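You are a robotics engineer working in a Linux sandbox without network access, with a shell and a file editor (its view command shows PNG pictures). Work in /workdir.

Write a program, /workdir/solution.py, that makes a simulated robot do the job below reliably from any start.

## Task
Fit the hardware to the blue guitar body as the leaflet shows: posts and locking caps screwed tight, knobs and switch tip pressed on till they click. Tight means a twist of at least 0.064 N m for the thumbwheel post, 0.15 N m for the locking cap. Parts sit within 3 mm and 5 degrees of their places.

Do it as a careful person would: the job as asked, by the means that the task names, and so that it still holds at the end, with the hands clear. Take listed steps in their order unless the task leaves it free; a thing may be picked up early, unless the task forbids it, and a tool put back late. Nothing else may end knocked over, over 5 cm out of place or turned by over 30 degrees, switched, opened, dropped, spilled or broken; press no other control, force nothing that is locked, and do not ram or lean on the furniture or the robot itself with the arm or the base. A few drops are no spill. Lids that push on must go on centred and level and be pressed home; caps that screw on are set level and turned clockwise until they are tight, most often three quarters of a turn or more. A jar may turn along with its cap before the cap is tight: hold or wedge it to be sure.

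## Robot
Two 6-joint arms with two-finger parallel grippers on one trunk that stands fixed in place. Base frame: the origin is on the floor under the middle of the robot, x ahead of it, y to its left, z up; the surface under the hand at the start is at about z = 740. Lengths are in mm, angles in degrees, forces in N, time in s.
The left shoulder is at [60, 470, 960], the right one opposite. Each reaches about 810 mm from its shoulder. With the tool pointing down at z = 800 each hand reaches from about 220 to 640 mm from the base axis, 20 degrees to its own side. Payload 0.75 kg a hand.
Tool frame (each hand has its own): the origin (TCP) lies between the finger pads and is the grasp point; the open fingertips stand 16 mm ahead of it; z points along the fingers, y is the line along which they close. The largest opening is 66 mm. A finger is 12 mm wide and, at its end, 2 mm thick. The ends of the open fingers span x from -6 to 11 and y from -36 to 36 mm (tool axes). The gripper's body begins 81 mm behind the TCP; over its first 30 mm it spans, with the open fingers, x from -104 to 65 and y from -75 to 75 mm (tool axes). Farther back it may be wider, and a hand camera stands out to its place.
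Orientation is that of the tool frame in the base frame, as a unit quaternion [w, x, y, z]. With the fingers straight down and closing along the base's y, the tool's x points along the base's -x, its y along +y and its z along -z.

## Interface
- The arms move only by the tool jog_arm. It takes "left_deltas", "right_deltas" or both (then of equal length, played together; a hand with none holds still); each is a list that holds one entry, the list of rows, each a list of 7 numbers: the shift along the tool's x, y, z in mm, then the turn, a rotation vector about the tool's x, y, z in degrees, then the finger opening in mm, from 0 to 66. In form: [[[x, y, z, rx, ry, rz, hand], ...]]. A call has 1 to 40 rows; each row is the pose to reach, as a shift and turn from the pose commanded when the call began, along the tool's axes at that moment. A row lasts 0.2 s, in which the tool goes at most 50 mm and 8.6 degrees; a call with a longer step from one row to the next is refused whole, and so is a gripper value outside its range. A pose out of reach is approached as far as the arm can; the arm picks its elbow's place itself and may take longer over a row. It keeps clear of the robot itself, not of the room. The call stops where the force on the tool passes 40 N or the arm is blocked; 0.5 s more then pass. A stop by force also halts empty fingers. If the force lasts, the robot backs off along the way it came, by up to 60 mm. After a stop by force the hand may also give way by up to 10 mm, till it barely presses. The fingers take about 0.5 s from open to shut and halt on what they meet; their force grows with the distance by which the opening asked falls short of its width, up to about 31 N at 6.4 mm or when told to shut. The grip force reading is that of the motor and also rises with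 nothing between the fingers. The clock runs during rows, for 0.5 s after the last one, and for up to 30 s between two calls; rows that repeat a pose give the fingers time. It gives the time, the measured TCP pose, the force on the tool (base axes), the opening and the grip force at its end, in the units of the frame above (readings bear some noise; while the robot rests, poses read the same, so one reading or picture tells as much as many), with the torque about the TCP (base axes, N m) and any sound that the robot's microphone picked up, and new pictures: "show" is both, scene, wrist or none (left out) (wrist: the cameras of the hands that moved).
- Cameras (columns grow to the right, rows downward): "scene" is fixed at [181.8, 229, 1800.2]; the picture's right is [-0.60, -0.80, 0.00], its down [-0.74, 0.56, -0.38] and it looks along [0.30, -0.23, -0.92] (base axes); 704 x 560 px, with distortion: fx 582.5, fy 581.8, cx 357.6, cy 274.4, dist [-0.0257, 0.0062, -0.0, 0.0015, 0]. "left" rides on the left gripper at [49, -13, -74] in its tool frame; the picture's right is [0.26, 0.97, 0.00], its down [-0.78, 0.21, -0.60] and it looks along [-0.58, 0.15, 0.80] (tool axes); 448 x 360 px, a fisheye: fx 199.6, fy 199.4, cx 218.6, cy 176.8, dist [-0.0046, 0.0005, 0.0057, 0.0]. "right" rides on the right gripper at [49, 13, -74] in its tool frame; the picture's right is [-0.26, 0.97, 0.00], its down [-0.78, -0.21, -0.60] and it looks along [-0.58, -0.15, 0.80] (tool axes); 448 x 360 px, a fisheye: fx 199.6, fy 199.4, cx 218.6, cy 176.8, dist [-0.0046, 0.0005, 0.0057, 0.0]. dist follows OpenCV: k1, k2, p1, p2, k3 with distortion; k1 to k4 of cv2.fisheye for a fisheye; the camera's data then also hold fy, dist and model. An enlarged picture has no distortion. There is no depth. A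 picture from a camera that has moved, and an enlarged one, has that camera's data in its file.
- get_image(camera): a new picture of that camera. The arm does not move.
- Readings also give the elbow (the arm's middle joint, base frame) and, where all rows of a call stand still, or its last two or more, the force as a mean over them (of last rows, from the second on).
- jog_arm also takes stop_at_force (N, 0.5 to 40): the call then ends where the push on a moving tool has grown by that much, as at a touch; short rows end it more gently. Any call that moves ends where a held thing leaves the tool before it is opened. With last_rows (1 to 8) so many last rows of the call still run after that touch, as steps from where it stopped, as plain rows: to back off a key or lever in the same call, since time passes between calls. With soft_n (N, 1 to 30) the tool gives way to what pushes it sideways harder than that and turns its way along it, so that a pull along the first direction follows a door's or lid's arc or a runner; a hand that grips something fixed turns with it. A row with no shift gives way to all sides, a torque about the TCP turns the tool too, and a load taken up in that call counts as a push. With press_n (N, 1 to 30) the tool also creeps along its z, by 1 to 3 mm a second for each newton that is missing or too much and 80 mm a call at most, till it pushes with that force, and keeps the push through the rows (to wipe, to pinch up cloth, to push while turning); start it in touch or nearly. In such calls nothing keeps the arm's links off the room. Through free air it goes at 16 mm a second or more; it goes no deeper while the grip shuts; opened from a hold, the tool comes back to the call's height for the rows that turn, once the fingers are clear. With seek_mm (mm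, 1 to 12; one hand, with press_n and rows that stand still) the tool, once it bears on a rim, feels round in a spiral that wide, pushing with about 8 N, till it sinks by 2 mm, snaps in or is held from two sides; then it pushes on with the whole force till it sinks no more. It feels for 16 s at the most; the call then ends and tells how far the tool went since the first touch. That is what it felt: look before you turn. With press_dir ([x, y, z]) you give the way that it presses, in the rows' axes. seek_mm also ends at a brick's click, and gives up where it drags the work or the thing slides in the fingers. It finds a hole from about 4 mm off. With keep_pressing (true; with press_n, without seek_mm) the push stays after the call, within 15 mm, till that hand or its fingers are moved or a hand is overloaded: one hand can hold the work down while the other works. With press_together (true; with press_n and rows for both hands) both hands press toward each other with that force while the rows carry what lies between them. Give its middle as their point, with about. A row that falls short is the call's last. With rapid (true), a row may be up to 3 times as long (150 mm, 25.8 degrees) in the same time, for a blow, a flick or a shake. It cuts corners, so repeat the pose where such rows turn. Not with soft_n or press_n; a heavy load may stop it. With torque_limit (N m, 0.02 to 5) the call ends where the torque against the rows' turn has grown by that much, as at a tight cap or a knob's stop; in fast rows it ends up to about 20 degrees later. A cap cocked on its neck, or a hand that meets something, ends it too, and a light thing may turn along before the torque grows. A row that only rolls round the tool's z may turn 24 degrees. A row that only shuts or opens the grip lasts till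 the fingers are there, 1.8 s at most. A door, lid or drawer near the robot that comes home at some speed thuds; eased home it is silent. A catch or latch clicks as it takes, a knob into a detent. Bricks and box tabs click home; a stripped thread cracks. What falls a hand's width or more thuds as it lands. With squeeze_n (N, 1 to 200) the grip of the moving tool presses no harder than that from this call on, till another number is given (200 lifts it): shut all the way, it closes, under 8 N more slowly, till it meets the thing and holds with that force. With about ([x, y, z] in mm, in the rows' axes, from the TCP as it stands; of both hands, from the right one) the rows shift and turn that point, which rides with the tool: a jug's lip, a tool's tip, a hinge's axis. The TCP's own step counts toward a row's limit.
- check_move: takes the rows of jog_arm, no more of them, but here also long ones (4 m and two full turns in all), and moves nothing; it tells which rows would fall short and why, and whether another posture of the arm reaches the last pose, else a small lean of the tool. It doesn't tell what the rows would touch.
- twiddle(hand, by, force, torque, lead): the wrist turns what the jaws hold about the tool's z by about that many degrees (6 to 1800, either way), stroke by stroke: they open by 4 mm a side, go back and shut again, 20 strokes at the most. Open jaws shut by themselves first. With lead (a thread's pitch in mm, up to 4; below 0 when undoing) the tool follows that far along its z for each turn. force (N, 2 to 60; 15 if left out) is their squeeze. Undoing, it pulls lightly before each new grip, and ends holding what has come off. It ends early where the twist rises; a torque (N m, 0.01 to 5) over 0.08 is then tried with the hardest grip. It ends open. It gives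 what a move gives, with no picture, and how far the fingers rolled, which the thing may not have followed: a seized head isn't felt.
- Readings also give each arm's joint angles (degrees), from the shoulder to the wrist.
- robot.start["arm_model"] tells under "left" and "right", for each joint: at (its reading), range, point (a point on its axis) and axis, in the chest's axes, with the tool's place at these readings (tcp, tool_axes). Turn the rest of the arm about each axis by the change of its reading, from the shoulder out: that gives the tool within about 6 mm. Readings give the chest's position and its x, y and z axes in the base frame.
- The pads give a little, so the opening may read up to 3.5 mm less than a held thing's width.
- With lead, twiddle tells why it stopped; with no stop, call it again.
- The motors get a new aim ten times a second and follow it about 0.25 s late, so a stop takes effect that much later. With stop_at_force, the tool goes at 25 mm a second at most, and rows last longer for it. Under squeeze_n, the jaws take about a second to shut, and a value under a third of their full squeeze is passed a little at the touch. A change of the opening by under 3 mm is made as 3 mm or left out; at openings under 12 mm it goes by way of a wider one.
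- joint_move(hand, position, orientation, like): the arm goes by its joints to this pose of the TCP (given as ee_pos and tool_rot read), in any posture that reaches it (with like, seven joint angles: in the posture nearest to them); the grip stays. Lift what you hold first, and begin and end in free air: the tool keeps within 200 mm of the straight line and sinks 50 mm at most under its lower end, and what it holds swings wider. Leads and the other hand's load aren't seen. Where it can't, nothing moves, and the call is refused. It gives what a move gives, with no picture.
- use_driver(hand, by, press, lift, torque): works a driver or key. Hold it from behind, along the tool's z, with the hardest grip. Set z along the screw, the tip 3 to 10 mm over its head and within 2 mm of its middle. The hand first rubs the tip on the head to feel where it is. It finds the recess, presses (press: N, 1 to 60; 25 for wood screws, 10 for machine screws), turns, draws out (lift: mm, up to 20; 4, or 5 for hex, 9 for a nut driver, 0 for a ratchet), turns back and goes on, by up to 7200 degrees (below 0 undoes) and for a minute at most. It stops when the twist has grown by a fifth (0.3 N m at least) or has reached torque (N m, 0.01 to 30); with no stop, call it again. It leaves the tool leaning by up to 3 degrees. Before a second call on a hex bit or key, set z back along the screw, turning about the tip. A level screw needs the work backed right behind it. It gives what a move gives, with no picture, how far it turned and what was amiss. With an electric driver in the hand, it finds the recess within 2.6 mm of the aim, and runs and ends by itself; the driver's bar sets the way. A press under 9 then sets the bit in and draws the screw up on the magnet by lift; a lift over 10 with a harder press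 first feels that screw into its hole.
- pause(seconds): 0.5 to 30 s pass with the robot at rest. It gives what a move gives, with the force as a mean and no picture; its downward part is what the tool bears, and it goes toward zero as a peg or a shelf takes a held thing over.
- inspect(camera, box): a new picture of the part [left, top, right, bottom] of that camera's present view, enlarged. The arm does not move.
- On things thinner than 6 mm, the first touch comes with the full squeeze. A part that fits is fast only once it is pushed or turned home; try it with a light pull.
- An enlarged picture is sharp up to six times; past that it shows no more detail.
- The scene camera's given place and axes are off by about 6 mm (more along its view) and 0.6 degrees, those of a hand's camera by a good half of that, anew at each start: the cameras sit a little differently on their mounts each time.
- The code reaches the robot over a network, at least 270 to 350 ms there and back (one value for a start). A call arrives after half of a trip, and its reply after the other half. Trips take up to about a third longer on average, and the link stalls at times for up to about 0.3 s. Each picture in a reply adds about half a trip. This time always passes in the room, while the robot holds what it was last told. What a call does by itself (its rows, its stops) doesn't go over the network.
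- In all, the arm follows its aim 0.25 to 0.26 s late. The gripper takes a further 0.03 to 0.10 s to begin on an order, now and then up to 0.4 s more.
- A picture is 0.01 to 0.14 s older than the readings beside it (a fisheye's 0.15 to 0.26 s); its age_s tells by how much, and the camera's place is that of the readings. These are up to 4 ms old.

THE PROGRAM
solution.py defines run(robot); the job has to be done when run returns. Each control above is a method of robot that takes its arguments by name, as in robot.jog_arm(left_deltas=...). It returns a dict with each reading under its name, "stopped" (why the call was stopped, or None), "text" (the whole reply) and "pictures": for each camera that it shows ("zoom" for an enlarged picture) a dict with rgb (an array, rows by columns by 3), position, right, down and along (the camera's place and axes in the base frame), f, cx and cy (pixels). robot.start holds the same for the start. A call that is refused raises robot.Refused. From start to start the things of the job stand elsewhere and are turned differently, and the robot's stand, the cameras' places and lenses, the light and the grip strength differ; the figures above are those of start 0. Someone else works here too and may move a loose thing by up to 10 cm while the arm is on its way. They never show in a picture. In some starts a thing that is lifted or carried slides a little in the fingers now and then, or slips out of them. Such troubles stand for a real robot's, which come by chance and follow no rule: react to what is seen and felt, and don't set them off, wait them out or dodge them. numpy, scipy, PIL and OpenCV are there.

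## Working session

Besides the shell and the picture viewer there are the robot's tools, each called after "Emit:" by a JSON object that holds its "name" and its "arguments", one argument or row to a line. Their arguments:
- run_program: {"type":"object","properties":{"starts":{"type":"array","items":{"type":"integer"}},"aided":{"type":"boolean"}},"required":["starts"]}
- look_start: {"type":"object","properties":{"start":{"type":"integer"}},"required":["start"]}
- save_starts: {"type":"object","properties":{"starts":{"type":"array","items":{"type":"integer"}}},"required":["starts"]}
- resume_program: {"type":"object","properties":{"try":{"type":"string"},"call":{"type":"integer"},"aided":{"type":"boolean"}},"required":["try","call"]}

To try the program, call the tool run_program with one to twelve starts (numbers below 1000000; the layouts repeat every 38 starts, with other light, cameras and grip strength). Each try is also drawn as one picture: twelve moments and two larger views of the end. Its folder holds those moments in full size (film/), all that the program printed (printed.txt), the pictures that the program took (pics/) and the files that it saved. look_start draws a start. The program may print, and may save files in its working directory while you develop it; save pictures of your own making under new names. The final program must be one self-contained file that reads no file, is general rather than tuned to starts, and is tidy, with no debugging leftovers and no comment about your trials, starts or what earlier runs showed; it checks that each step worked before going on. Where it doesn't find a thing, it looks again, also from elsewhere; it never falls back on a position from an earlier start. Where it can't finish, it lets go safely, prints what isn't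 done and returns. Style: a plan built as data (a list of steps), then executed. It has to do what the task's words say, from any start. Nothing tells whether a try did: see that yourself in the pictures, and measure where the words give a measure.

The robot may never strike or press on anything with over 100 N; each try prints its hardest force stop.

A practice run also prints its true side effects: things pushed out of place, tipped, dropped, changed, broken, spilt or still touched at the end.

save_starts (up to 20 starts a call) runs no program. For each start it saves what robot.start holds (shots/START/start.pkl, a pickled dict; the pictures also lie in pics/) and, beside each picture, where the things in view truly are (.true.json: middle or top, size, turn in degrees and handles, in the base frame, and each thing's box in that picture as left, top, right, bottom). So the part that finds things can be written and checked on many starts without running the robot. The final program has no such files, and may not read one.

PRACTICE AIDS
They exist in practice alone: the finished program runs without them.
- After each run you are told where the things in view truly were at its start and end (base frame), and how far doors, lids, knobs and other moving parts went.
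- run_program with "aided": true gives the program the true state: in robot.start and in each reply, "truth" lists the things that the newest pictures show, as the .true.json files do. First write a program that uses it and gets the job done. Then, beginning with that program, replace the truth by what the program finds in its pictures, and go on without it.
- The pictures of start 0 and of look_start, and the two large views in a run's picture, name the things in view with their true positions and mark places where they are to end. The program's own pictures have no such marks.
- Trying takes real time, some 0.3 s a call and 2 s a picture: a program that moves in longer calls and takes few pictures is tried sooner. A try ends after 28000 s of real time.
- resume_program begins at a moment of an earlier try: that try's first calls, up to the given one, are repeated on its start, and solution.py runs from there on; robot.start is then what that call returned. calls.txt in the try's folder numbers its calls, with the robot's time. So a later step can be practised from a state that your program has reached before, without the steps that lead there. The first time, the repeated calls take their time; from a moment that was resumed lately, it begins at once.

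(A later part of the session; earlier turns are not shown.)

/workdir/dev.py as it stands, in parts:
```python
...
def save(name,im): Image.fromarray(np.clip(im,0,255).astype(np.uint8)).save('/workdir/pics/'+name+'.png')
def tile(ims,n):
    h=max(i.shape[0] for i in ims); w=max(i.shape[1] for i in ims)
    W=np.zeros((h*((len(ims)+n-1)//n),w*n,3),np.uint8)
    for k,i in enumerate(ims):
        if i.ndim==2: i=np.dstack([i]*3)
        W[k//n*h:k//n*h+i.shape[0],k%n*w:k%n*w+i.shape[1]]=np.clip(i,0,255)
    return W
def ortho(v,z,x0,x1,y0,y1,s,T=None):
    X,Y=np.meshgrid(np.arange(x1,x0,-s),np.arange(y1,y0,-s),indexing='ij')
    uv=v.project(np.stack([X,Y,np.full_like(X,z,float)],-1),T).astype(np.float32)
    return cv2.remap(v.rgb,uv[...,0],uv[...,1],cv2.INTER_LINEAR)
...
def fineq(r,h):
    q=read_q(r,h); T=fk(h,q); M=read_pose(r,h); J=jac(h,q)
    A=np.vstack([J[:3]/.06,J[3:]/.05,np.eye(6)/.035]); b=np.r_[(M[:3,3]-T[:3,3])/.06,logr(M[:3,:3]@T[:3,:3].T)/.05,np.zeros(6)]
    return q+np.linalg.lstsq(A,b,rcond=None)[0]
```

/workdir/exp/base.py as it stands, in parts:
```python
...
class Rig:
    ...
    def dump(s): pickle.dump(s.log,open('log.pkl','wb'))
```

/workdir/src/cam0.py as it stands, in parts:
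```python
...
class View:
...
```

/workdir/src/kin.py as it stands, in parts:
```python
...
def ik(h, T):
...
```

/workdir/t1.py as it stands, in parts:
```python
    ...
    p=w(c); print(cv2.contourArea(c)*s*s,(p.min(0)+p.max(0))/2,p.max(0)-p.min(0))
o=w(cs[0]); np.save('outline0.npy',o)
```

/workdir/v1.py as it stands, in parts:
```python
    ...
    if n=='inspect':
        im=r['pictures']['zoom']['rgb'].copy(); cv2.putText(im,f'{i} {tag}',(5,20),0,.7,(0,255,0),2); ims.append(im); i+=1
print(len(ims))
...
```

View /workdir/pics/z0.png

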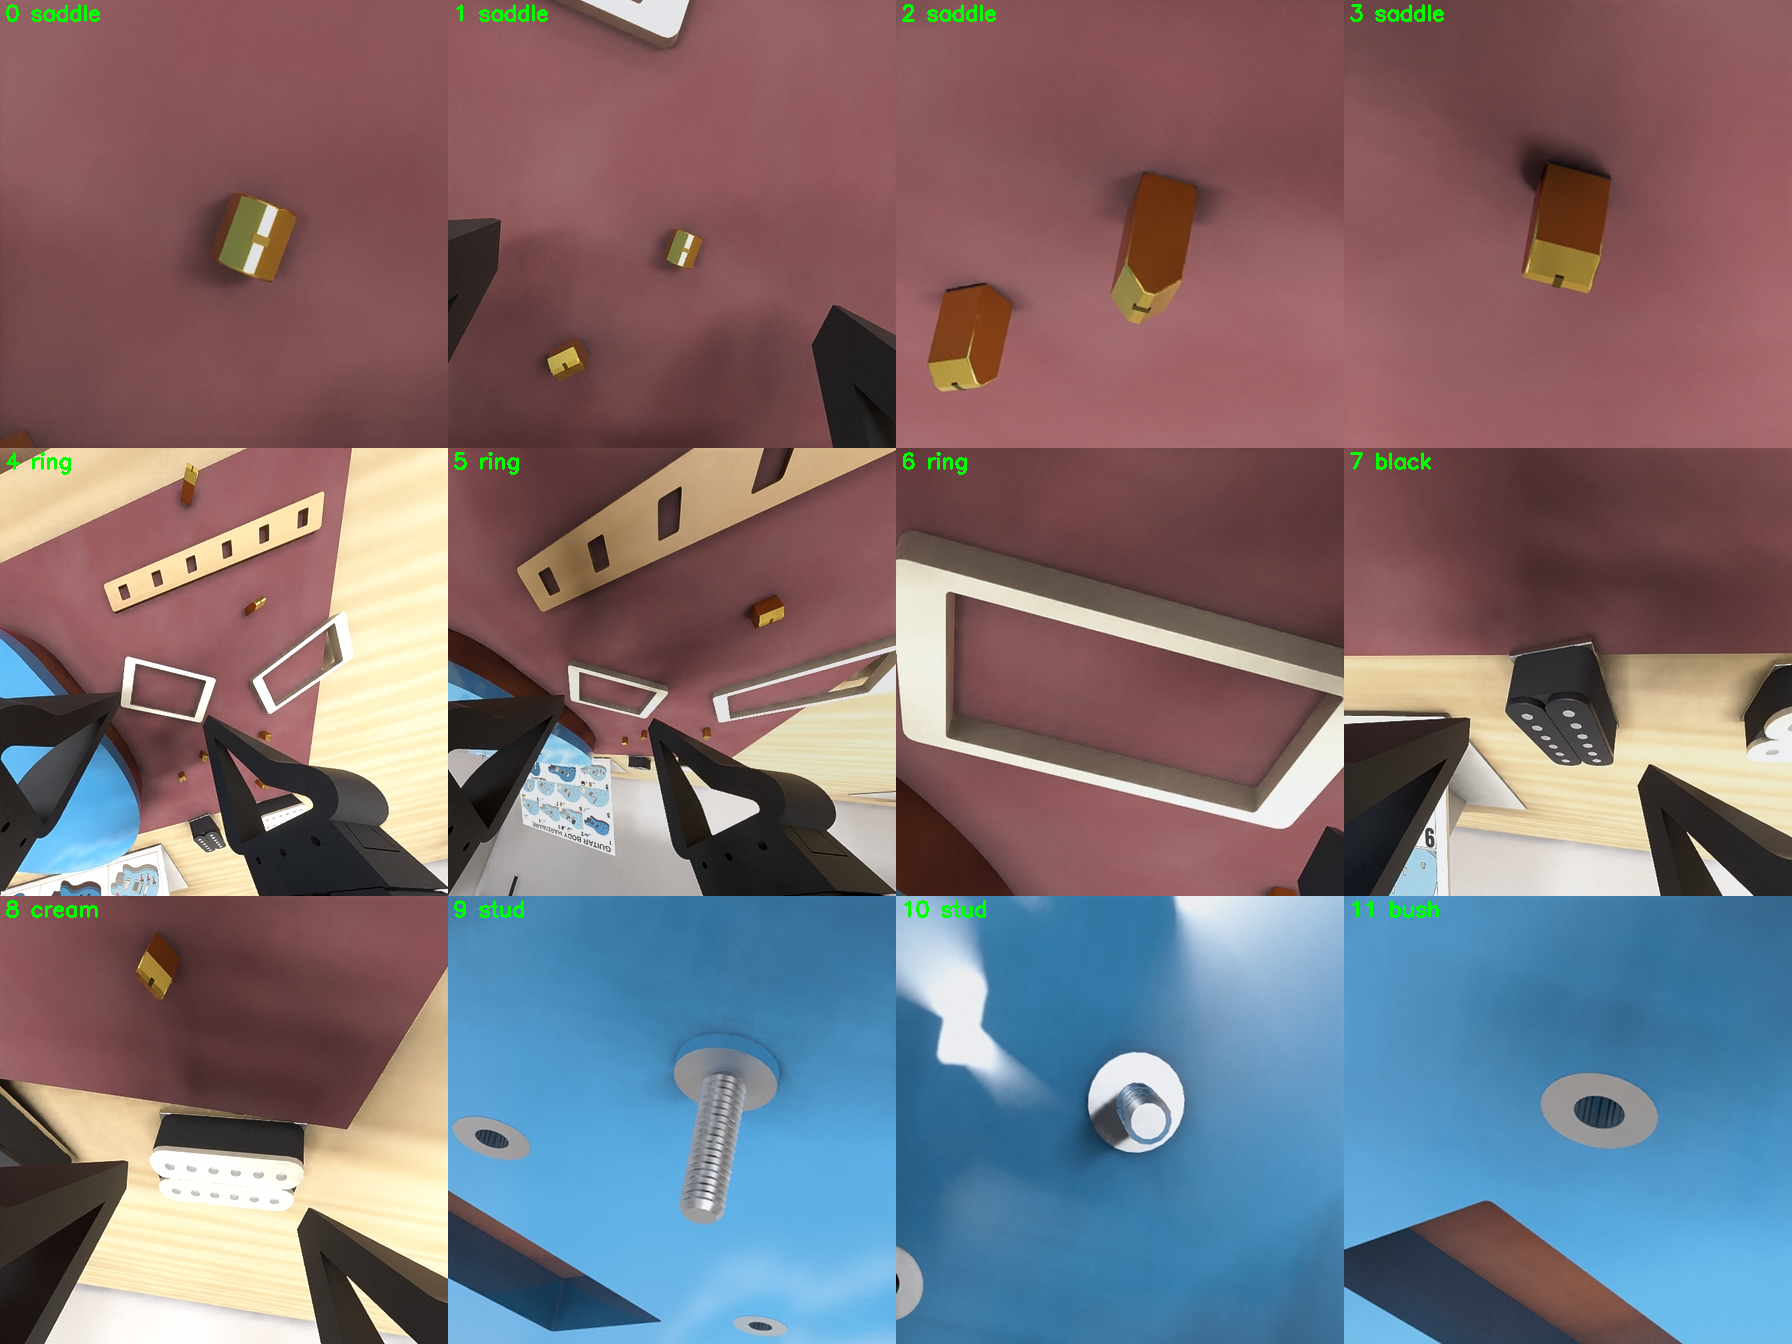

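View /workdir/pics/z1.png

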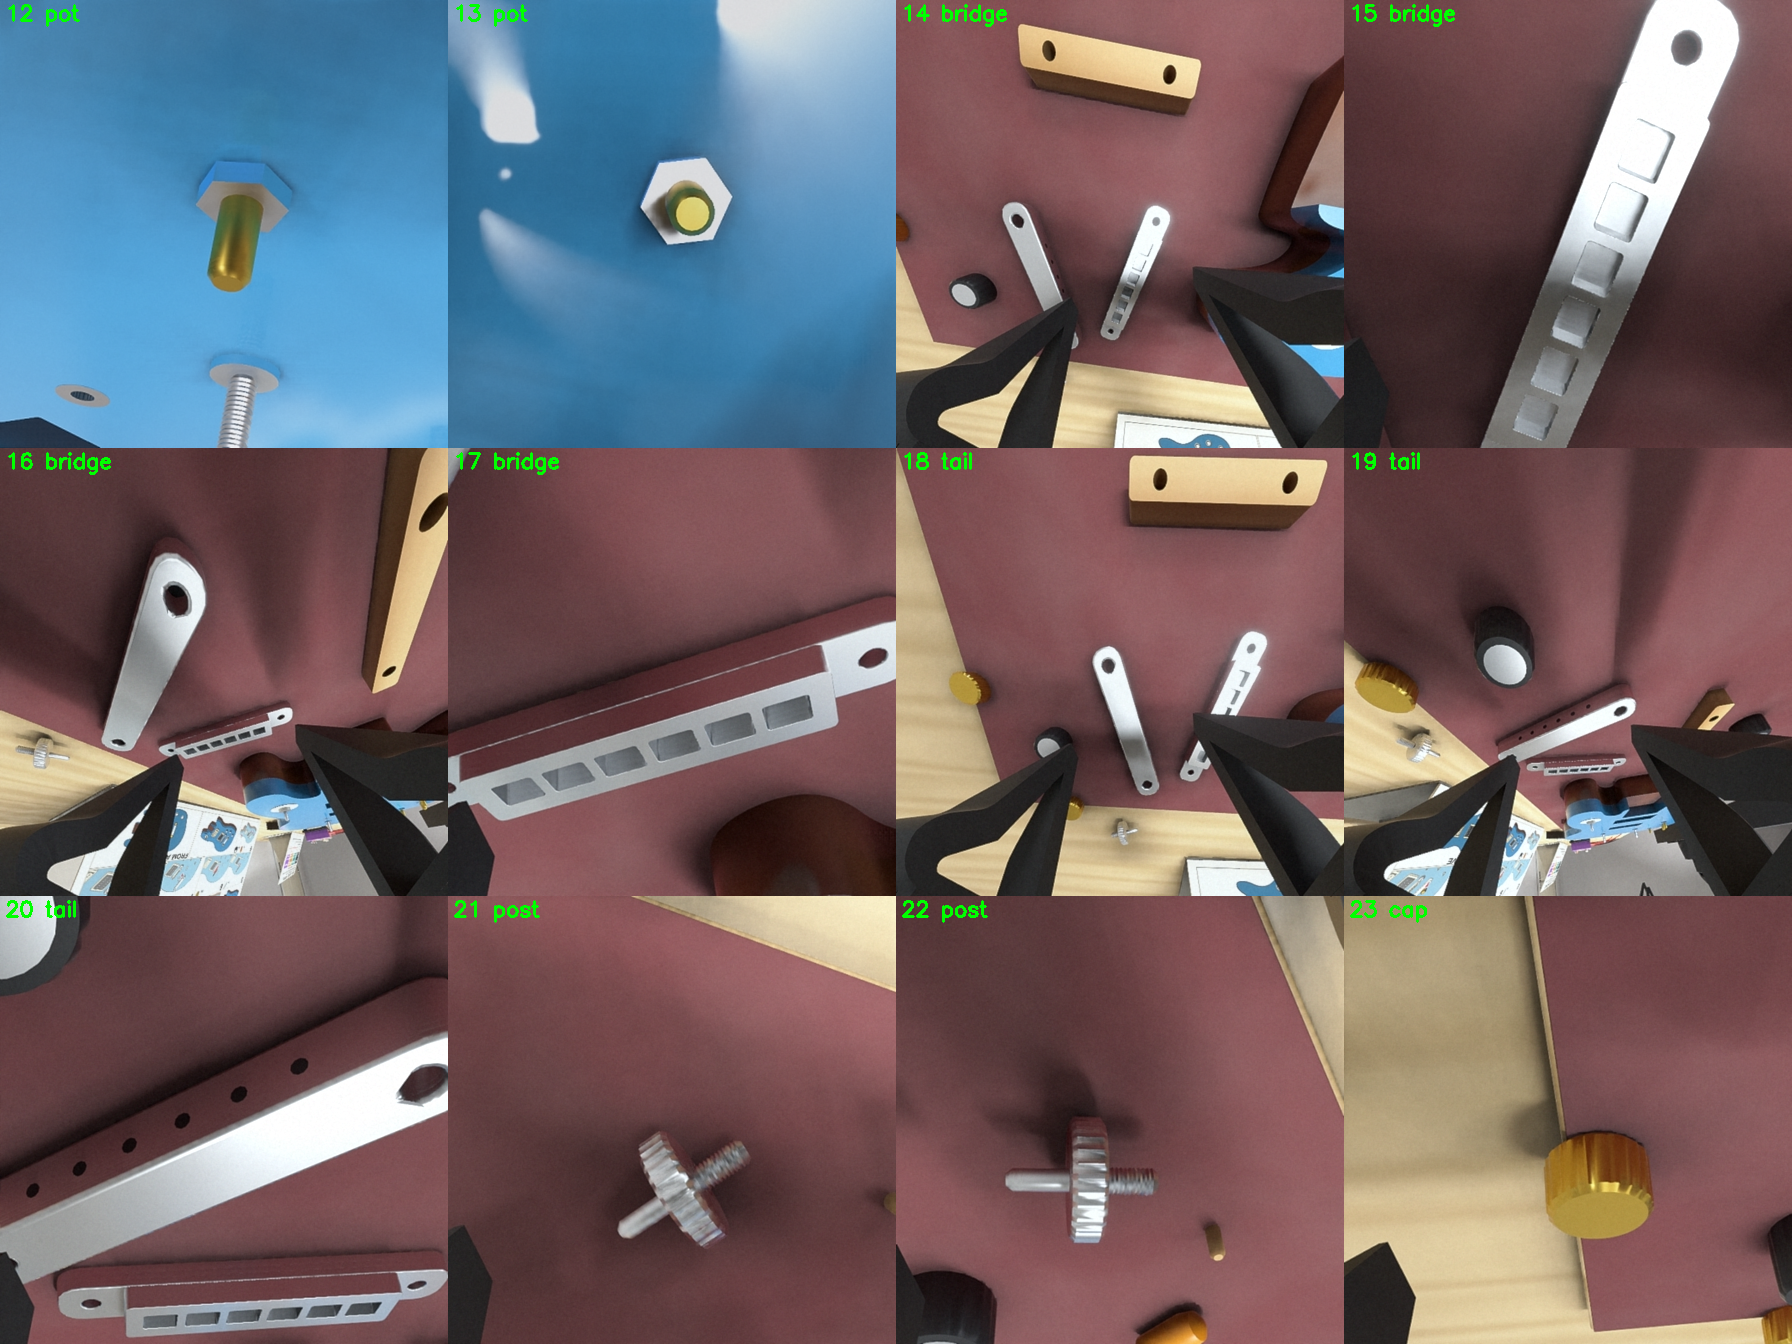

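View /workdir/pics/z2.png

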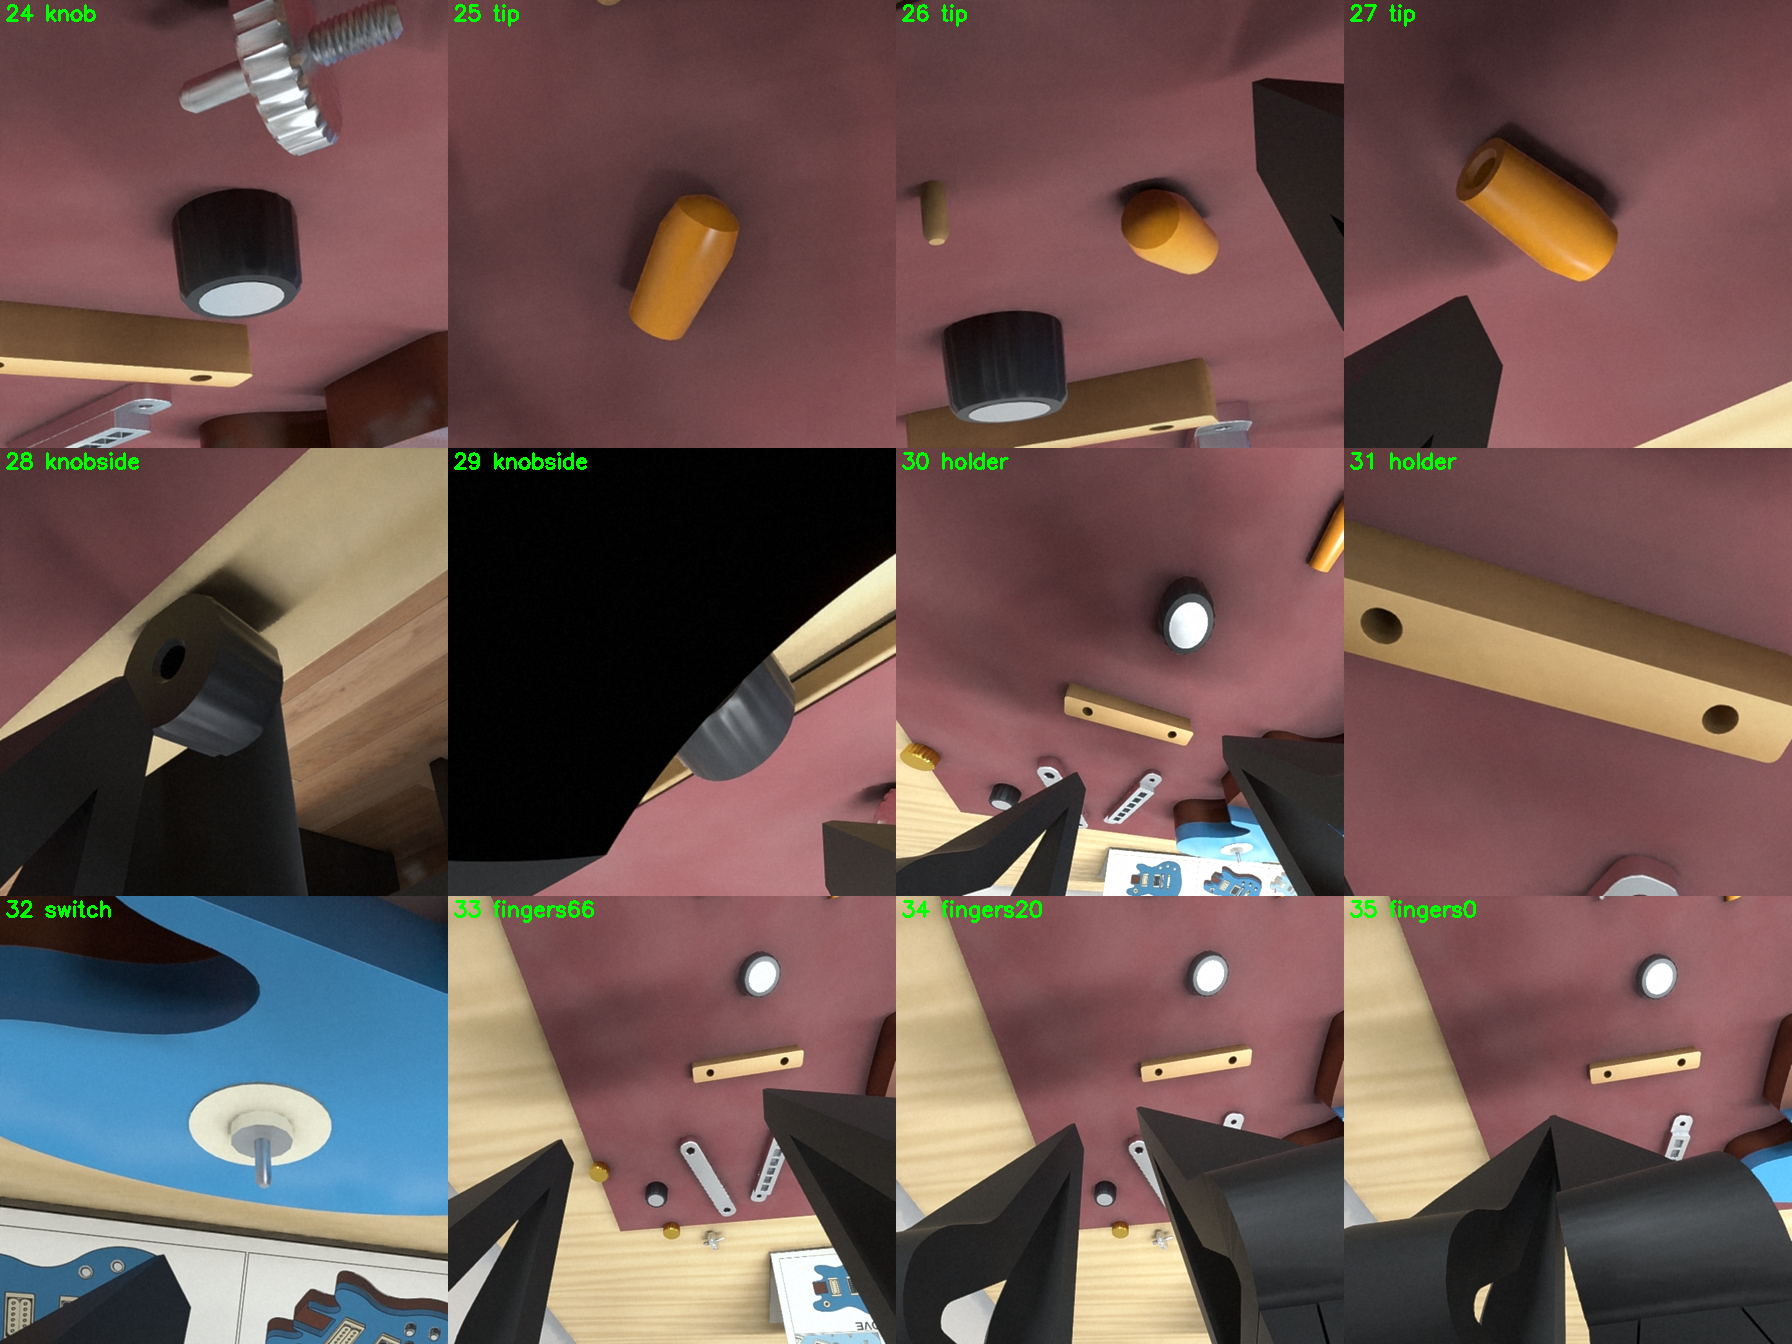

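View /workdir/runs/002_start0/leaf_all.png

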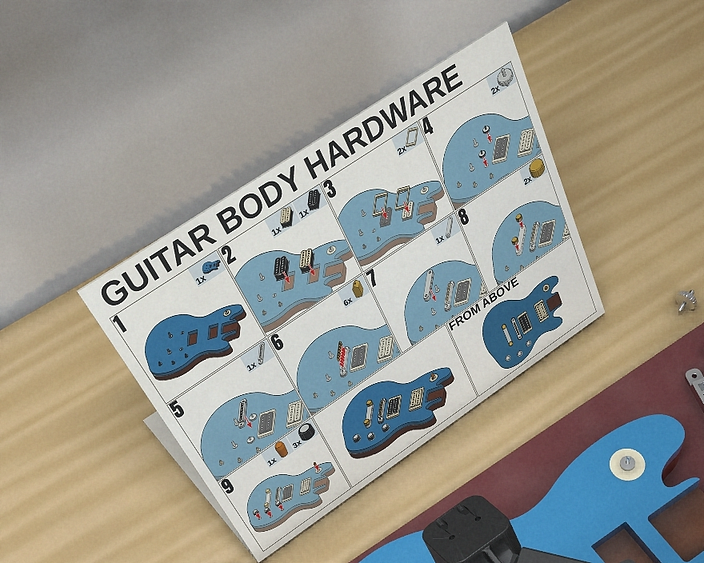

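```bash
cd /workdir && cat exp/e4.py && cat > v2.py <<'E'
from dev import *
log=pickle.load(open('runs/006_start0/log.pkl','rb'))
print(len(log)); 
for n,k,r,t,cmd,tag in log[1:70]:
    h='right'; q=fineq(r,h); c=ik(h,cmd[h])
    print(tag,n,len(k.get('right_deltas',[[]])[0]),'cmd',cmd[h][:3,3],'pos',np.array(r[h+'_ee_pos']),'lag',c-q,'F',r[h+'_ft_force'])
print(log[5][2]['text'])
E
python v2.py
```

```text
def run(robot):
    g=Rig(robot)
    try: main(g)
    finally: g.dump()
def main(g):
    rng=np.random.default_rng(int(g.robot.start['left_ee_pos'][0]))
    T={'left':tool([470,120,870],0,15),'right':tool([400,-400,860],-40,0)}
    g.go(**T)
    Q={h:ik(h,T[h]) for h in T}
    def seq(ds,**k): return g.rows({h:[fk(h,Q[h]+d) for d in ds] for h in Q},**k)
    w=np.array([.3,1.,.7,.5,.5,.6])
    g.tag='stair'
    for a in list(np.arange(1,13))+list(12-np.arange(1,25)): seq([w*a/6])
    g.tag='creep'
    for i in range(4): g.call('pause',seconds=1)
    b=np.array([.7,-2.2,1.6,1.2,1.2,1.4])
    for mode in ('re','re_slow','relax','dither','fwd'):
        g.tag=mode
        for i in range(10):
            d=rng.uniform(-.15,.15,6)
            if mode=='re': seq([d+b,d+b,d,d])
            if mode=='re_slow': seq([d+b,d+b,d+b*.4,d+b*.15,d,d])
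            if mode=='relax': seq([d+b,d+b,d+b*.4,d+b*.15,d,d,d+b*.15])
            if mode=='dither': seq([d+w*a for a in (1.5,-1.2,1.,-.8,.65,-.5,.4,-.3,.15,0)])
            if mode=='fwd':
                seq([b*1.3,b*1.3,b*.6,b*.3,b*.3]); seq([d*.5+b*.12,d*.5,d*.5])
        g.tag=mode+'_p'; g.call('pause',seconds=1)
107
None jog_arm 11 cmd [ 400. -400.  860.] pos [ 400.5 -396.5  863.6] lag [-0.19  0.48  0.16 -0.78 -0.21  0.53] F [-0.1, -0.3, 1.5]
stair jog_arm 1 cmd [ 398.55 -399.76  858.51] pos [ 399.9 -396.5  862.3] lag [-0.13  0.46  0.25 -0.76 -0.13  0.29] F [-0.7, -0.2, 1.6]
stair jog_arm 1 cmd [ 397.1  -399.52  857.04] pos [ 398.3 -396.   860.2] lag [-0.06  0.35  0.25 -1.03 -0.13  0.64] F [-1.3, 0.2, 2.0]
stair jog_arm 1 cmd [ 395.64 -399.28  855.58] pos [ 396.8 -396.3  859.2] lag [-0.01  0.48  0.17 -0.95 -0.08  0.74] F [0.0, 0.1, 2.3]
stair jog_arm 1 cmd [ 394.17 -399.04  854.12] pos [ 395.6 -396.6  857.4] lag [ 0.05  0.51  0.06 -0.86  0.14  0.42] F [0.3, -0.9, 1.2]
stair jog_arm 1 cmd [ 392.7  -398.81  852.68] pos [ 394.1 -396.8  856. ] lag [ 0.08  0.56  0.   -0.79  0.2   0.52] F [1.0, 0.7, 1.3]
stair jog_arm 1 cmd [ 391.22 -398.59  851.25] pos [ 392.4 -395.9  853.8] lag [ 0.09  0.36  0.11 -1.04  0.08  0.69] F [-0.8, 0.7, 1.6]
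stair jog_arm 1 cmd [ 389.73 -398.36  849.83] pos [ 392.  -395.7  853.4] lag [ 0.08  0.48  0.19 -0.95  0.16  0.67] F [0.4, -0.5, 1.1]
stair jog_arm 1 cmd [ 388.24 -398.14  848.42] pos [ 390.8 -395.7  851.4] lag [ 0.09  0.38  0.19 -0.86  0.26  0.62] F [0.8, 0.0, 0.5]
stair jog_arm 1 cmd [ 386.74 -397.93  847.02] pos [ 388.8 -395.1  850. ] lag [ 0.11  0.37  0.2  -1.07  0.12  0.79] F [0.6, -0.8, 0.9]
stair jog_arm 1 cmd [ 385.24 -397.71  845.63] pos [ 386.6 -395.5  848.5] lag [ 0.14  0.48  0.01 -0.98  0.21  0.82] F [0.2, 0.2, 1.1]
stair jog_arm 1 cmd [ 383.73 -397.5   844.25] pos [ 386.  -395.4  847.6] lag [ 0.17  0.47  0.15 -0.93  0.17  0.81] F [0.2, -1.1, 0.9]
stair jog_arm 1 cmd [ 382.21 -397.29  842.88] pos [ 383.6 -395.3  845.7] lag [ 0.1   0.51 -0.04 -0.8   0.28  0.73] F [0.1, 0.7, 1.9]
stair jog_arm 1 cmd [ 383.73 -397.5   844.25] pos [ 382.7 -395.2  845.1] lag [ 0.02  0.23 -0.15 -0.92 -0.01  0.63] F [-1.6, 0.4, 0.1]
stair jog_arm 1 cmd [ 385.24 -397.71  845.63] pos [ 382.8 -395.2  845. ] lag [-0.03  0.04 -0.25 -1.   -0.08  0.53] F [-1.4, -0.4, 0.2]
stair jog_arm 1 cmd [ 386.74 -397.93  847.02] pos [ 383.1 -395.3  845.1] lag [-0.06 -0.14 -0.32 -1.06 -0.16  0.43] F [-1.5, -0.3, -0.4]
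stair jog_arm 1 cmd [ 388.24 -398.14  848.42] pos [ 384.8 -395.5  846. ] lag [-0.08 -0.28 -0.22 -1.01 -0.21  0.45] F [-1.2, 0.3, -0.3]
stair jog_arm 1 cmd [ 389.73 -398.36  849.83] pos [ 385.  -395.7  846.1] lag [-0.06 -0.45 -0.32 -1.19 -0.31  0.75] F [0.4, -0.1, -1.2]
stair jog_arm 1 cmd [ 391.22 -398.59  851.25] pos [ 385.9 -396.   846.2] lag [-0.11 -0.62 -0.38 -1.09 -0.24  0.61] F [-0.9, -0.6, -1.2]
stair jog_arm 1 cmd [ 392.7  -398.81  852.68] pos [ 387.6 -396.1  847. ] lag [-0.14 -0.8  -0.27 -1.05 -0.3   0.54] F [-0.7, 0.2, -1.5]
stair jog_arm 1 cmd [ 394.17 -399.04  854.12] pos [ 389.3 -396.8  847.6] lag [ 0.01 -0.93 -0.28 -1.17 -0.19  0.81] F [0.3, -0.6, -2.9]
stair jog_arm 1 cmd [ 395.64 -399.28  855.58] pos [ 390.8 -396.8  848.7] lag [-0.08 -1.09 -0.12 -1.06 -0.38  0.59] F [0.8, -0.9, -1.7]
stair jog_arm 1 cmd [ 397.1  -399.52  857.04] pos [ 392.2 -397.1  850.1] lag [-0.02 -1.06 -0.17 -1.18 -0.35  0.75] F [1.9, 0.3, -2.1]
stair jog_arm 1 cmd [ 398.55 -399.76  858.51] pos [ 394.9 -397.8  852.5] lag [ 0.07 -0.81 -0.29 -1.13  0.07  0.8 ] F [1.2, 1.4, -3.5]
stair jog_arm 1 cmd [ 400. -400.  860.] pos [ 395.2 -397.9  853. ] lag [ 0.02 -0.92 -0.37 -1.15 -0.04  0.62] F [-0.2, 0.6, -3.0]
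stair jog_arm 1 cmd [ 401.44 -400.25  861.5 ] pos [ 397.5 -397.4  855. ] lag [-0.06 -1.02 -0.08 -1.17 -0.28  0.62] F [1.3, -0.3, -2.2]
stair jog_arm 1 cmd [ 402.88 -400.5   863.  ] pos [ 397.8 -397.7  856.3] lag [-0.09 -0.97 -0.2  -1.17 -0.4   0.54] F [-0.3, 0.2, -2.8]
stair jog_arm 1 cmd [ 404.3  -400.75  864.52] pos [ 400.9 -397.9  858.8] lag [-0.07 -0.74 -0.29 -1.13  0.13  0.44] F [3.0, 0.1, -1.7]
stair jog_arm 1 cmd [ 405.72 -401.01  866.05] pos [ 401.3 -398.3  859.7] lag [-0.04 -0.79 -0.35 -1.22 -0.03  0.33] F [0.6, 0.1, -2.4]
stair jog_arm 1 cmd [ 407.14 -401.27  867.58] pos [ 401.8 -398.5  860.2] lag [-0.08 -0.95 -0.38 -1.21 -0.17  0.71] F [0.4, 0.2, -1.7]
stair jog_arm 1 cmd [ 408.55 -401.53  869.13] pos [ 403.3 -399.7  862. ] lag [-0.11 -0.89 -0.38 -0.79 -0.22  0.34] F [1.7, 0.2, -1.6]
stair jog_arm 1 cmd [ 409.94 -401.8   870.69] pos [ 404.  -399.2  862.9] lag [-0.14 -0.92 -0.48 -1.04 -0.19  0.48] F [1.0, 0.3, -3.4]
stair jog_arm 1 cmd [ 411.34 -402.07  872.26] pos [ 405.7 -399.6  864.8] lag [-0.14 -0.8  -0.57 -0.97  0.01  0.42] F [1.2, 1.2, -1.8]
stair jog_arm 1 cmd [ 412.72 -402.34  873.84] pos [ 407.2 -399.9  865.7] lag [-0.09 -0.95 -0.5  -1.06 -0.04  0.3 ] F [1.4, -0.1, -2.7]
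stair jog_arm 1 cmd [ 414.1  -402.61  875.43] pos [ 409.4 -400.1  869. ] lag [-0.04 -0.67 -0.5  -1.16  0.05  0.69] F [2.5, 0.4, -1.5]
stair jog_arm 1 cmd [ 415.47 -402.89  877.03] pos [ 409.8 -400.3  869.4] lag [-0.09 -0.79 -0.59 -1.13 -0.    0.62] F [0.2, -0.1, -2.3]
stair jog_arm 1 cmd [ 416.83 -403.18  878.64] pos [ 411.5 -400.6  870.9] lag [-0.08 -0.94 -0.38 -1.12 -0.24  0.51] F [0.6, 0.2, -2.3]
creep pause 0 cmd [ 416.83 -403.18  878.64] pos [ 412.  -400.9  872. ] lag [-0.05 -0.8  -0.34 -1.06 -0.25  0.55] F [1.3, 0.2, -3.0]
creep pause 0 cmd [ 416.83 -403.18  878.64] pos [ 412.3 -400.9  872.4] lag [-0.04 -0.73 -0.35 -1.05 -0.19  0.55] F [1.6, 0.6, -1.9]
creep pause 0 cmd [ 416.83 -403.18  878.64] pos [ 412.5 -400.6  872.5] lag [-0.08 -0.74 -0.31 -1.07 -0.19  0.55] F [2.2, 0.9, -0.9]
creep pause 0 cmd [ 416.83 -403.18  878.64] pos [ 412.7 -400.6  872.8] lag [-0.1  -0.72 -0.27 -1.   -0.21  0.53] F [1.7, 0.7, -0.7]
re jog_arm 4 cmd [ 399.2  -400.16  859.82] pos [ 395.7 -397.5  859.9] lag [-0.06  0.32 -0.46 -1.07 -0.12  0.17] F [-3.1, -0.8, 1.1]
re jog_arm 4 cmd [ 399.48 -400.62  859.44] pos [ 395.7 -397.9  859.7] lag [ 0.01  0.35 -0.45 -1.26 -0.22  0.6 ] F [-4.1, 0.5, 0.5]
re jog_arm 4 cmd [ 401.13 -400.17  860.75] pos [ 397.  -396.9  861.2] lag [-0.08  0.33 -0.38 -1.28 -0.41  0.75] F [-2.9, -1.2, 0.0]
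re jog_arm 4 cmd [ 399.48 -399.67  859.41] pos [ 394.8 -396.4  860.2] lag [-0.28  0.48 -0.52 -0.89 -0.36  0.29] F [-3.9, -0.5, 0.3]
re jog_arm 4 cmd [ 401.14 -399.89  860.44] pos [ 397.7 -396.7  860.8] lag [-0.25  0.45 -0.57 -0.84  0.09  0.15] F [-2.2, -1.2, 0.5]
re jog_arm 4 cmd [ 399.81 -400.72  860.38] pos [ 396.7 -397.4  860.1] lag [-0.18  0.2  -0.36 -1.01 -0.08  0.56] F [-2.7, -1.0, 0.8]
re jog_arm 4 cmd [ 400.33 -400.04  859.79] pos [ 397.1 -398.3  860.4] lag [ 0.14  0.46 -0.53 -1.17 -0.03  0.72] F [-2.5, -2.0, 0.0]
re jog_arm 4 cmd [ 400.94 -400.26  860.11] pos [ 397.1 -397.7  860.8] lag [ 0.04  0.44 -0.49 -1.28 -0.22  0.82] F [-3.0, -0.8, 1.1]
re jog_arm 4 cmd [ 400.35 -398.83  860.76] pos [ 397.  -396.3  860.5] lag [-0.01  0.29 -0.49 -1.14  0.01  0.71] F [-3.3, -0.5, 0.9]
re jog_arm 4 cmd [ 400.22 -399.46  859.68] pos [ 396.2 -397.1  860. ] lag [ 0.11  0.32 -0.41 -1.38 -0.38  0.83] F [-3.5, -0.8, 1.5]
re_p pause 0 cmd [ 400.22 -399.46  859.68] pos [ 396.6 -397.   860.1] lag [ 0.11  0.31 -0.37 -1.37 -0.32  0.82] F [-3.0, -0.9, 0.5]
re_slow jog_arm 6 cmd [ 401.22 -400.41  861.13] pos [ 396.7 -397.   861.3] lag [-0.22  0.41 -0.56 -1.08 -0.21  0.22] F [-3.5, -0.7, 1.0]
re_slow jog_arm 6 cmd [ 400.72 -400.    859.52] pos [ 397.4 -397.4  859.1] lag [ 0.05  0.23 -0.46 -1.29 -0.03  0.77] F [-2.8, 0.2, 0.7]
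re_slow jog_arm 6 cmd [ 399.39 -399.61  859.49] pos [ 395.5 -396.9  859.6] lag [ 0.    0.34 -0.47 -1.27 -0.19  0.53] F [-1.3, -0.4, 0.4]
re_slow jog_arm 6 cmd [ 399.34 -400.87  860.27] pos [ 395.7 -398.   860.7] lag [-0.05  0.36 -0.42 -1.16 -0.23  0.62] F [-2.9, -1.1, 1.6]
re_slow jog_arm 6 cmd [ 400.57 -400.    860.05] pos [ 397.  -397.6  860. ] lag [-0.02  0.3  -0.45 -1.08 -0.16  0.7 ] F [-2.9, -0.1, -0.9]
re_slow jog_arm 6 cmd [ 400.69 -399.03  860.21] pos [ 396.9 -397.2  860.9] lag [ 0.01  0.42 -0.45 -0.94 -0.3   0.38] F [-3.7, 0.2, 1.5]
re_slow jog_arm 6 cmd [ 399.43 -400.18  859.74] pos [ 395.6 -397.8  860.5] lag [ 0.    0.43 -0.46 -1.14 -0.28  0.66] F [-2.2, -1.2, 0.5]
re_slow jog_arm 6 cmd [ 400.46 -399.95  860.11] pos [ 396.9 -397.9  860.2] lag [ 0.04  0.3  -0.43 -1.08 -0.21  0.71] F [-3.3, -0.7, 0.4]
re_slow jog_arm 6 cmd [ 400.19 -400.71  860.27] pos [ 395.  -398.1  860. ] lag [-0.03  0.59 -0.94 -1.25  0.2   0.78] F [-3.2, 0.0, 1.8]
re_slow jog_arm 6 cmd [ 399.29 -400.53  860.03] pos [ 396.1 -398.1  860. ] lag [ 0.06  0.31 -0.47 -1.24 -0.01  0.91] F [-1.4, -0.1, 0.0]
re_slow_p pause 0 cmd [ 399.29 -400.53  860.03] pos [ 396.4 -398.1  860. ] lag [ 0.08  0.29 -0.44 -1.26  0.02  0.92] F [-1.5, 0.4, 0.9]
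relax jog_arm 7 cmd [ 396.82 -399.1   859.87] pos [ 395.1 -396.9  859. ] lag [ 0.08 -0.03 -0.17 -1.09 -0.02  0.95] F [-0.2, 0.2, -0.2]
relax jog_arm 7 cmd [ 398.6  -399.99  860.69] pos [ 395.9 -397.9  859.6] lag [ 0.1   0.09 -0.41 -1.15  0.08  0.93] F [-1.8, -0.3, 0.1]
relax jog_arm 7 cmd [ 398.25 -399.07  861.77] pos [ 396.5 -397.   861.3] lag [ 0.02  0.01 -0.13 -0.91 -0.13  0.85] F [-1.0, -0.8, 1.0]
relax jog_arm 7 cmd [ 398.38 -400.1   861.11] pos [ 397.2 -398.5  860. ] lag [ 0.09 -0.08 -0.15 -0.85  0.07  0.85] F [-0.4, -0.6, -0.2]
relax jog_arm 7 cmd [ 398.31 -398.67  860.51] pos [ 396.1 -397.   859.7] lag [ 0.04 -0.03 -0.16 -0.84 -0.2   0.58] F [-0.5, 0.5, -0.7]
relax jog_arm 7 cmd [ 398.45 -399.24  860.93] pos [ 396.3 -398.3  860.1] lag [ 0.27  0.11 -0.37 -1.08  0.09  1.01] F [-0.8, -1.2, -0.3]
time: 7.0
left_ee_pos: [465.3, 120.8, 865.0]
left_tool_rot: [0.119, -0.005, 0.993, 0.001]
left_ft_force: [-1.6, 1.8, 0.4]
left_ft_torque: [-0.06, -0.04, -0.01]
left_grip_width: 66.0
left_finger_force: 0.0
left_joint angles: [44.3, 35.3, 0.0, 76.4, -11.2, 59.0, 49.9]
left_elbow: [219.0, 314.9, 1170.0]
right_ee_pos: [395.6, -396.6, 857.4]
right_tool_rot: [-0.01, 0.347, 0.938, 0.003]
right_ft_force: [0.3, -0.9, 1.2]
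right_ft_torque: [-0.01, -0.06, -0.01]
right_grip_width: 66.0
right_finger_force: 0.0
right_joint angles: [11.8, 10.2, 0.0, 118.5, 1.2, 52.1, 51.6]
right_elbow: [170.1, -446.9, 1245.1]
left joints allow a turn about the tool's z of: [220.0, -120.0]
right joints allow a turn about the tool's z of: [120.0, -220.0]
chest position: [0.0, -0.1, 960.1]
chest axes: [[1.0, 0.0, 0.0], [0.0, 1.0, 0.0], [0.0, 0.0, 1.0]]
```

```bash
cd /workdir && cat > v3.py <<'E'
from dev import *
from scipy import ndimage as ndi
o=np.load('outline0.npy'); print(o.shape,o.min(0),o.max(0))
offs={}
allp=[]
ims=[]
for s in range(20):
    st=pickle.load(open(f'shots/{s}/start.pkl','rb'))
    v=View(st['pictures']['scene'])
    im=ortho(v,793,100,900,-600,500,4).astype(int)
    blue=(im[...,2]>im[...,0]+30)&(im[...,2]>im[...,1]); dark=im.max(2)<75
    sc=np.where(blue,1.,np.where(dark,0,-.5)).astype(np.float32)
    t=np.full((100,130),0,np.float32)
    pts=np.c_[(240-o[:,1])/4,(640-o[:,0])/4]
    cv2.fillPoly(t,[np.round(pts).astype(np.int32)],1)
    t=2*t-cv2.dilate(t,np.ones((9,9)))
    r=cv2.matchTemplate(sc,t,cv2.TM_CCORR); i,j=np.unravel_index(r.argmax(),r.shape)
    off=np.array([900-4*i-640,500-4*j-240]); offs[s]=np.round(off/50)*50
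    th=json.load(open(glob.glob(f'shots/{s}/pics/*scene.true.json')[0]))['things']
    print(s,off,v.T[:3,3],st['left_ee_pos'],[(t['name'][-4:],t['tilt']) for t in th if t['tilt']>2])
    for t in th: allp.append((t['name'],*(np.array(t['centre'][:2])-offs[s]),*t['centre'][:2]))
    im=ortho(v,749,200+offs[s][0],760+offs[s][0],-560+offs[s][1],480+offs[s][1],2); cv2.putText(im,str(s),(5,20),0,.7,(0,255,0),2); ims.append(im)
pickle.dump(offs,open('offs.pkl','wb'))
for n in sorted(set(a[0] for a in allp)):
    A=np.array([a[1:] for a in allp if a[0]==n]); print(n,A.min(0),A.max(0))
save('a',tile(ims[:12],3))
E
python v3.py
```

```text
(6625, 2) [ 297.8 -212.8] [589.4 191.6]
0 [0 0] [ 181.8  229.  1800.2] [345.5, 66.9, 973.8] [('ckup', 8), ('post', 90), ('post', 90)]
1 [ 56 -16] [ 255.2  849.3 1138.7] [330.2, 124.4, 1014.9] [('ckup', 9), ('ring', 9), ('post', 90), ('post', 90)]
2 [  40 -104] [ 424.6  817.9 1098.1] [283.3, 56.4, 1060.1] [('post', 47), ('post', 90), (' cap', 33)]
3 [  48 -108] [ 175.8  759.5 1199.5] [350.0, 37.5, 974.0] [('ckup', 8), ('post', 90), ('post', 90)]
4 [112 -20] [  44.8  843.7 1144.4] [328.7, 129.9, 1000.3] [('ring', 7), ('post', 90), (' cap', 29), ('post', 90), (' cap', 88)]
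5 [52  4] [ 233.4  840.9 1291.7] [337.2, 104.4, 1020.8] [('ckup', 9), ('post', 90), ('post', 90)]
6 [  88 -148] [ 169.8  707.3 1117.5] [351.5, -6.1, 973.0] [('post', 90), ('post', 90)]
7 [56 -8] [ 337.8  880.7 1097.4] [341.6, 87.6, 1027.8] [('idge', 10), ('post', 90), ('post', 90)]
8 [   0 -132] [ 218.8  760.  1174.2] [348.2, 53.6, 996.8] [('post', 90), ('post', 90)]
9 [  48 -108] [ 219.4  754.9 1218.3] [345.4, 67.2, 974.2] [('ckup', 9), ('post', 90), ('post', 90)]
10 [ 64 -64] [-358.7  351.4 1262. ] [348.3, 47.1, 973.4] [('ckup', 8), ('idge', 35), ('post', 90), ('post', 131)]
11 [64 24] [ 307.5  873.8 1206.8] [323.9, 140.2, 1030.5] [('ckup', 9), ('post', 90), ('post', 90), (' cap', 180)]
12 [112   0] [ 322.6  920.8 1073.3] [344.3, 73.8, 1029.6] [('ckup', 13), ('idge', 9), ('post', 90), ('post', 90)]
13 [   4 -104] [ 155.9  764.3 1089.4] [284.7, 46.7, 1051.6] [('idge', 10), ('post', 90), ('post', 90)]
14 [ 0 -4] [ 170.5  882.2 1099.8] [333.1, 116.5, 1034.3] [('ckup', 9), ('post', 90), ('post', 90)]
15 [-16 -56] [ -50.3 -150.1 2178.3] [347.2, 59.0, 1008.2] [('ckup', 10), ('iece', 8), ('post', 90), ('post', 90)]
16 [24 24] [ 236.6  908.2 1086.8] [262.6, 120.1, 1078.8] [('idge', 11), ('post', 90), ('post', 90)]
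17 [ 48 -64] [ 204.1  854.4 1098.2] [345.7, 69.9, 1018.8] [('post', 90), ('post', 90)]
18 [ 20 -20] [ 140.5  919.1 1168.4] [389.8, 146.7, 975.0] [('ckup', 13), ('post', 90), ('post', 90)]
19 [108 -48] [ 170.7  422.5 1617.1] [342.8, 79.7, 974.8] [('post', 90), ('post', 90), (' cap', 33)]
black humbucker pickup [511. 252. 570. 225.] [640. 430. 686. 399.]
brass saddle [282. 184. 282.  84.] [638. 449. 723. 399.]
cream humbucker pickup [482. 240. 522. 110.] [645. 371. 716. 371.]
guitar bridge [ 258. -354.  308. -491.] [ 664. -246.  739. -246.]
locking cap [ 258. -502.  276. -602.] [ 673. -219.  723. -219.]
pickup ring [361. 204. 370. 104.] [640. 424. 740. 397.]
tailpiece [ 279. -415.  329. -515.] [ 640. -315.  710. -325.]
thumbwheel post [ 252. -411.  302. -518.] [ 689. -163.  730. -253.]
```

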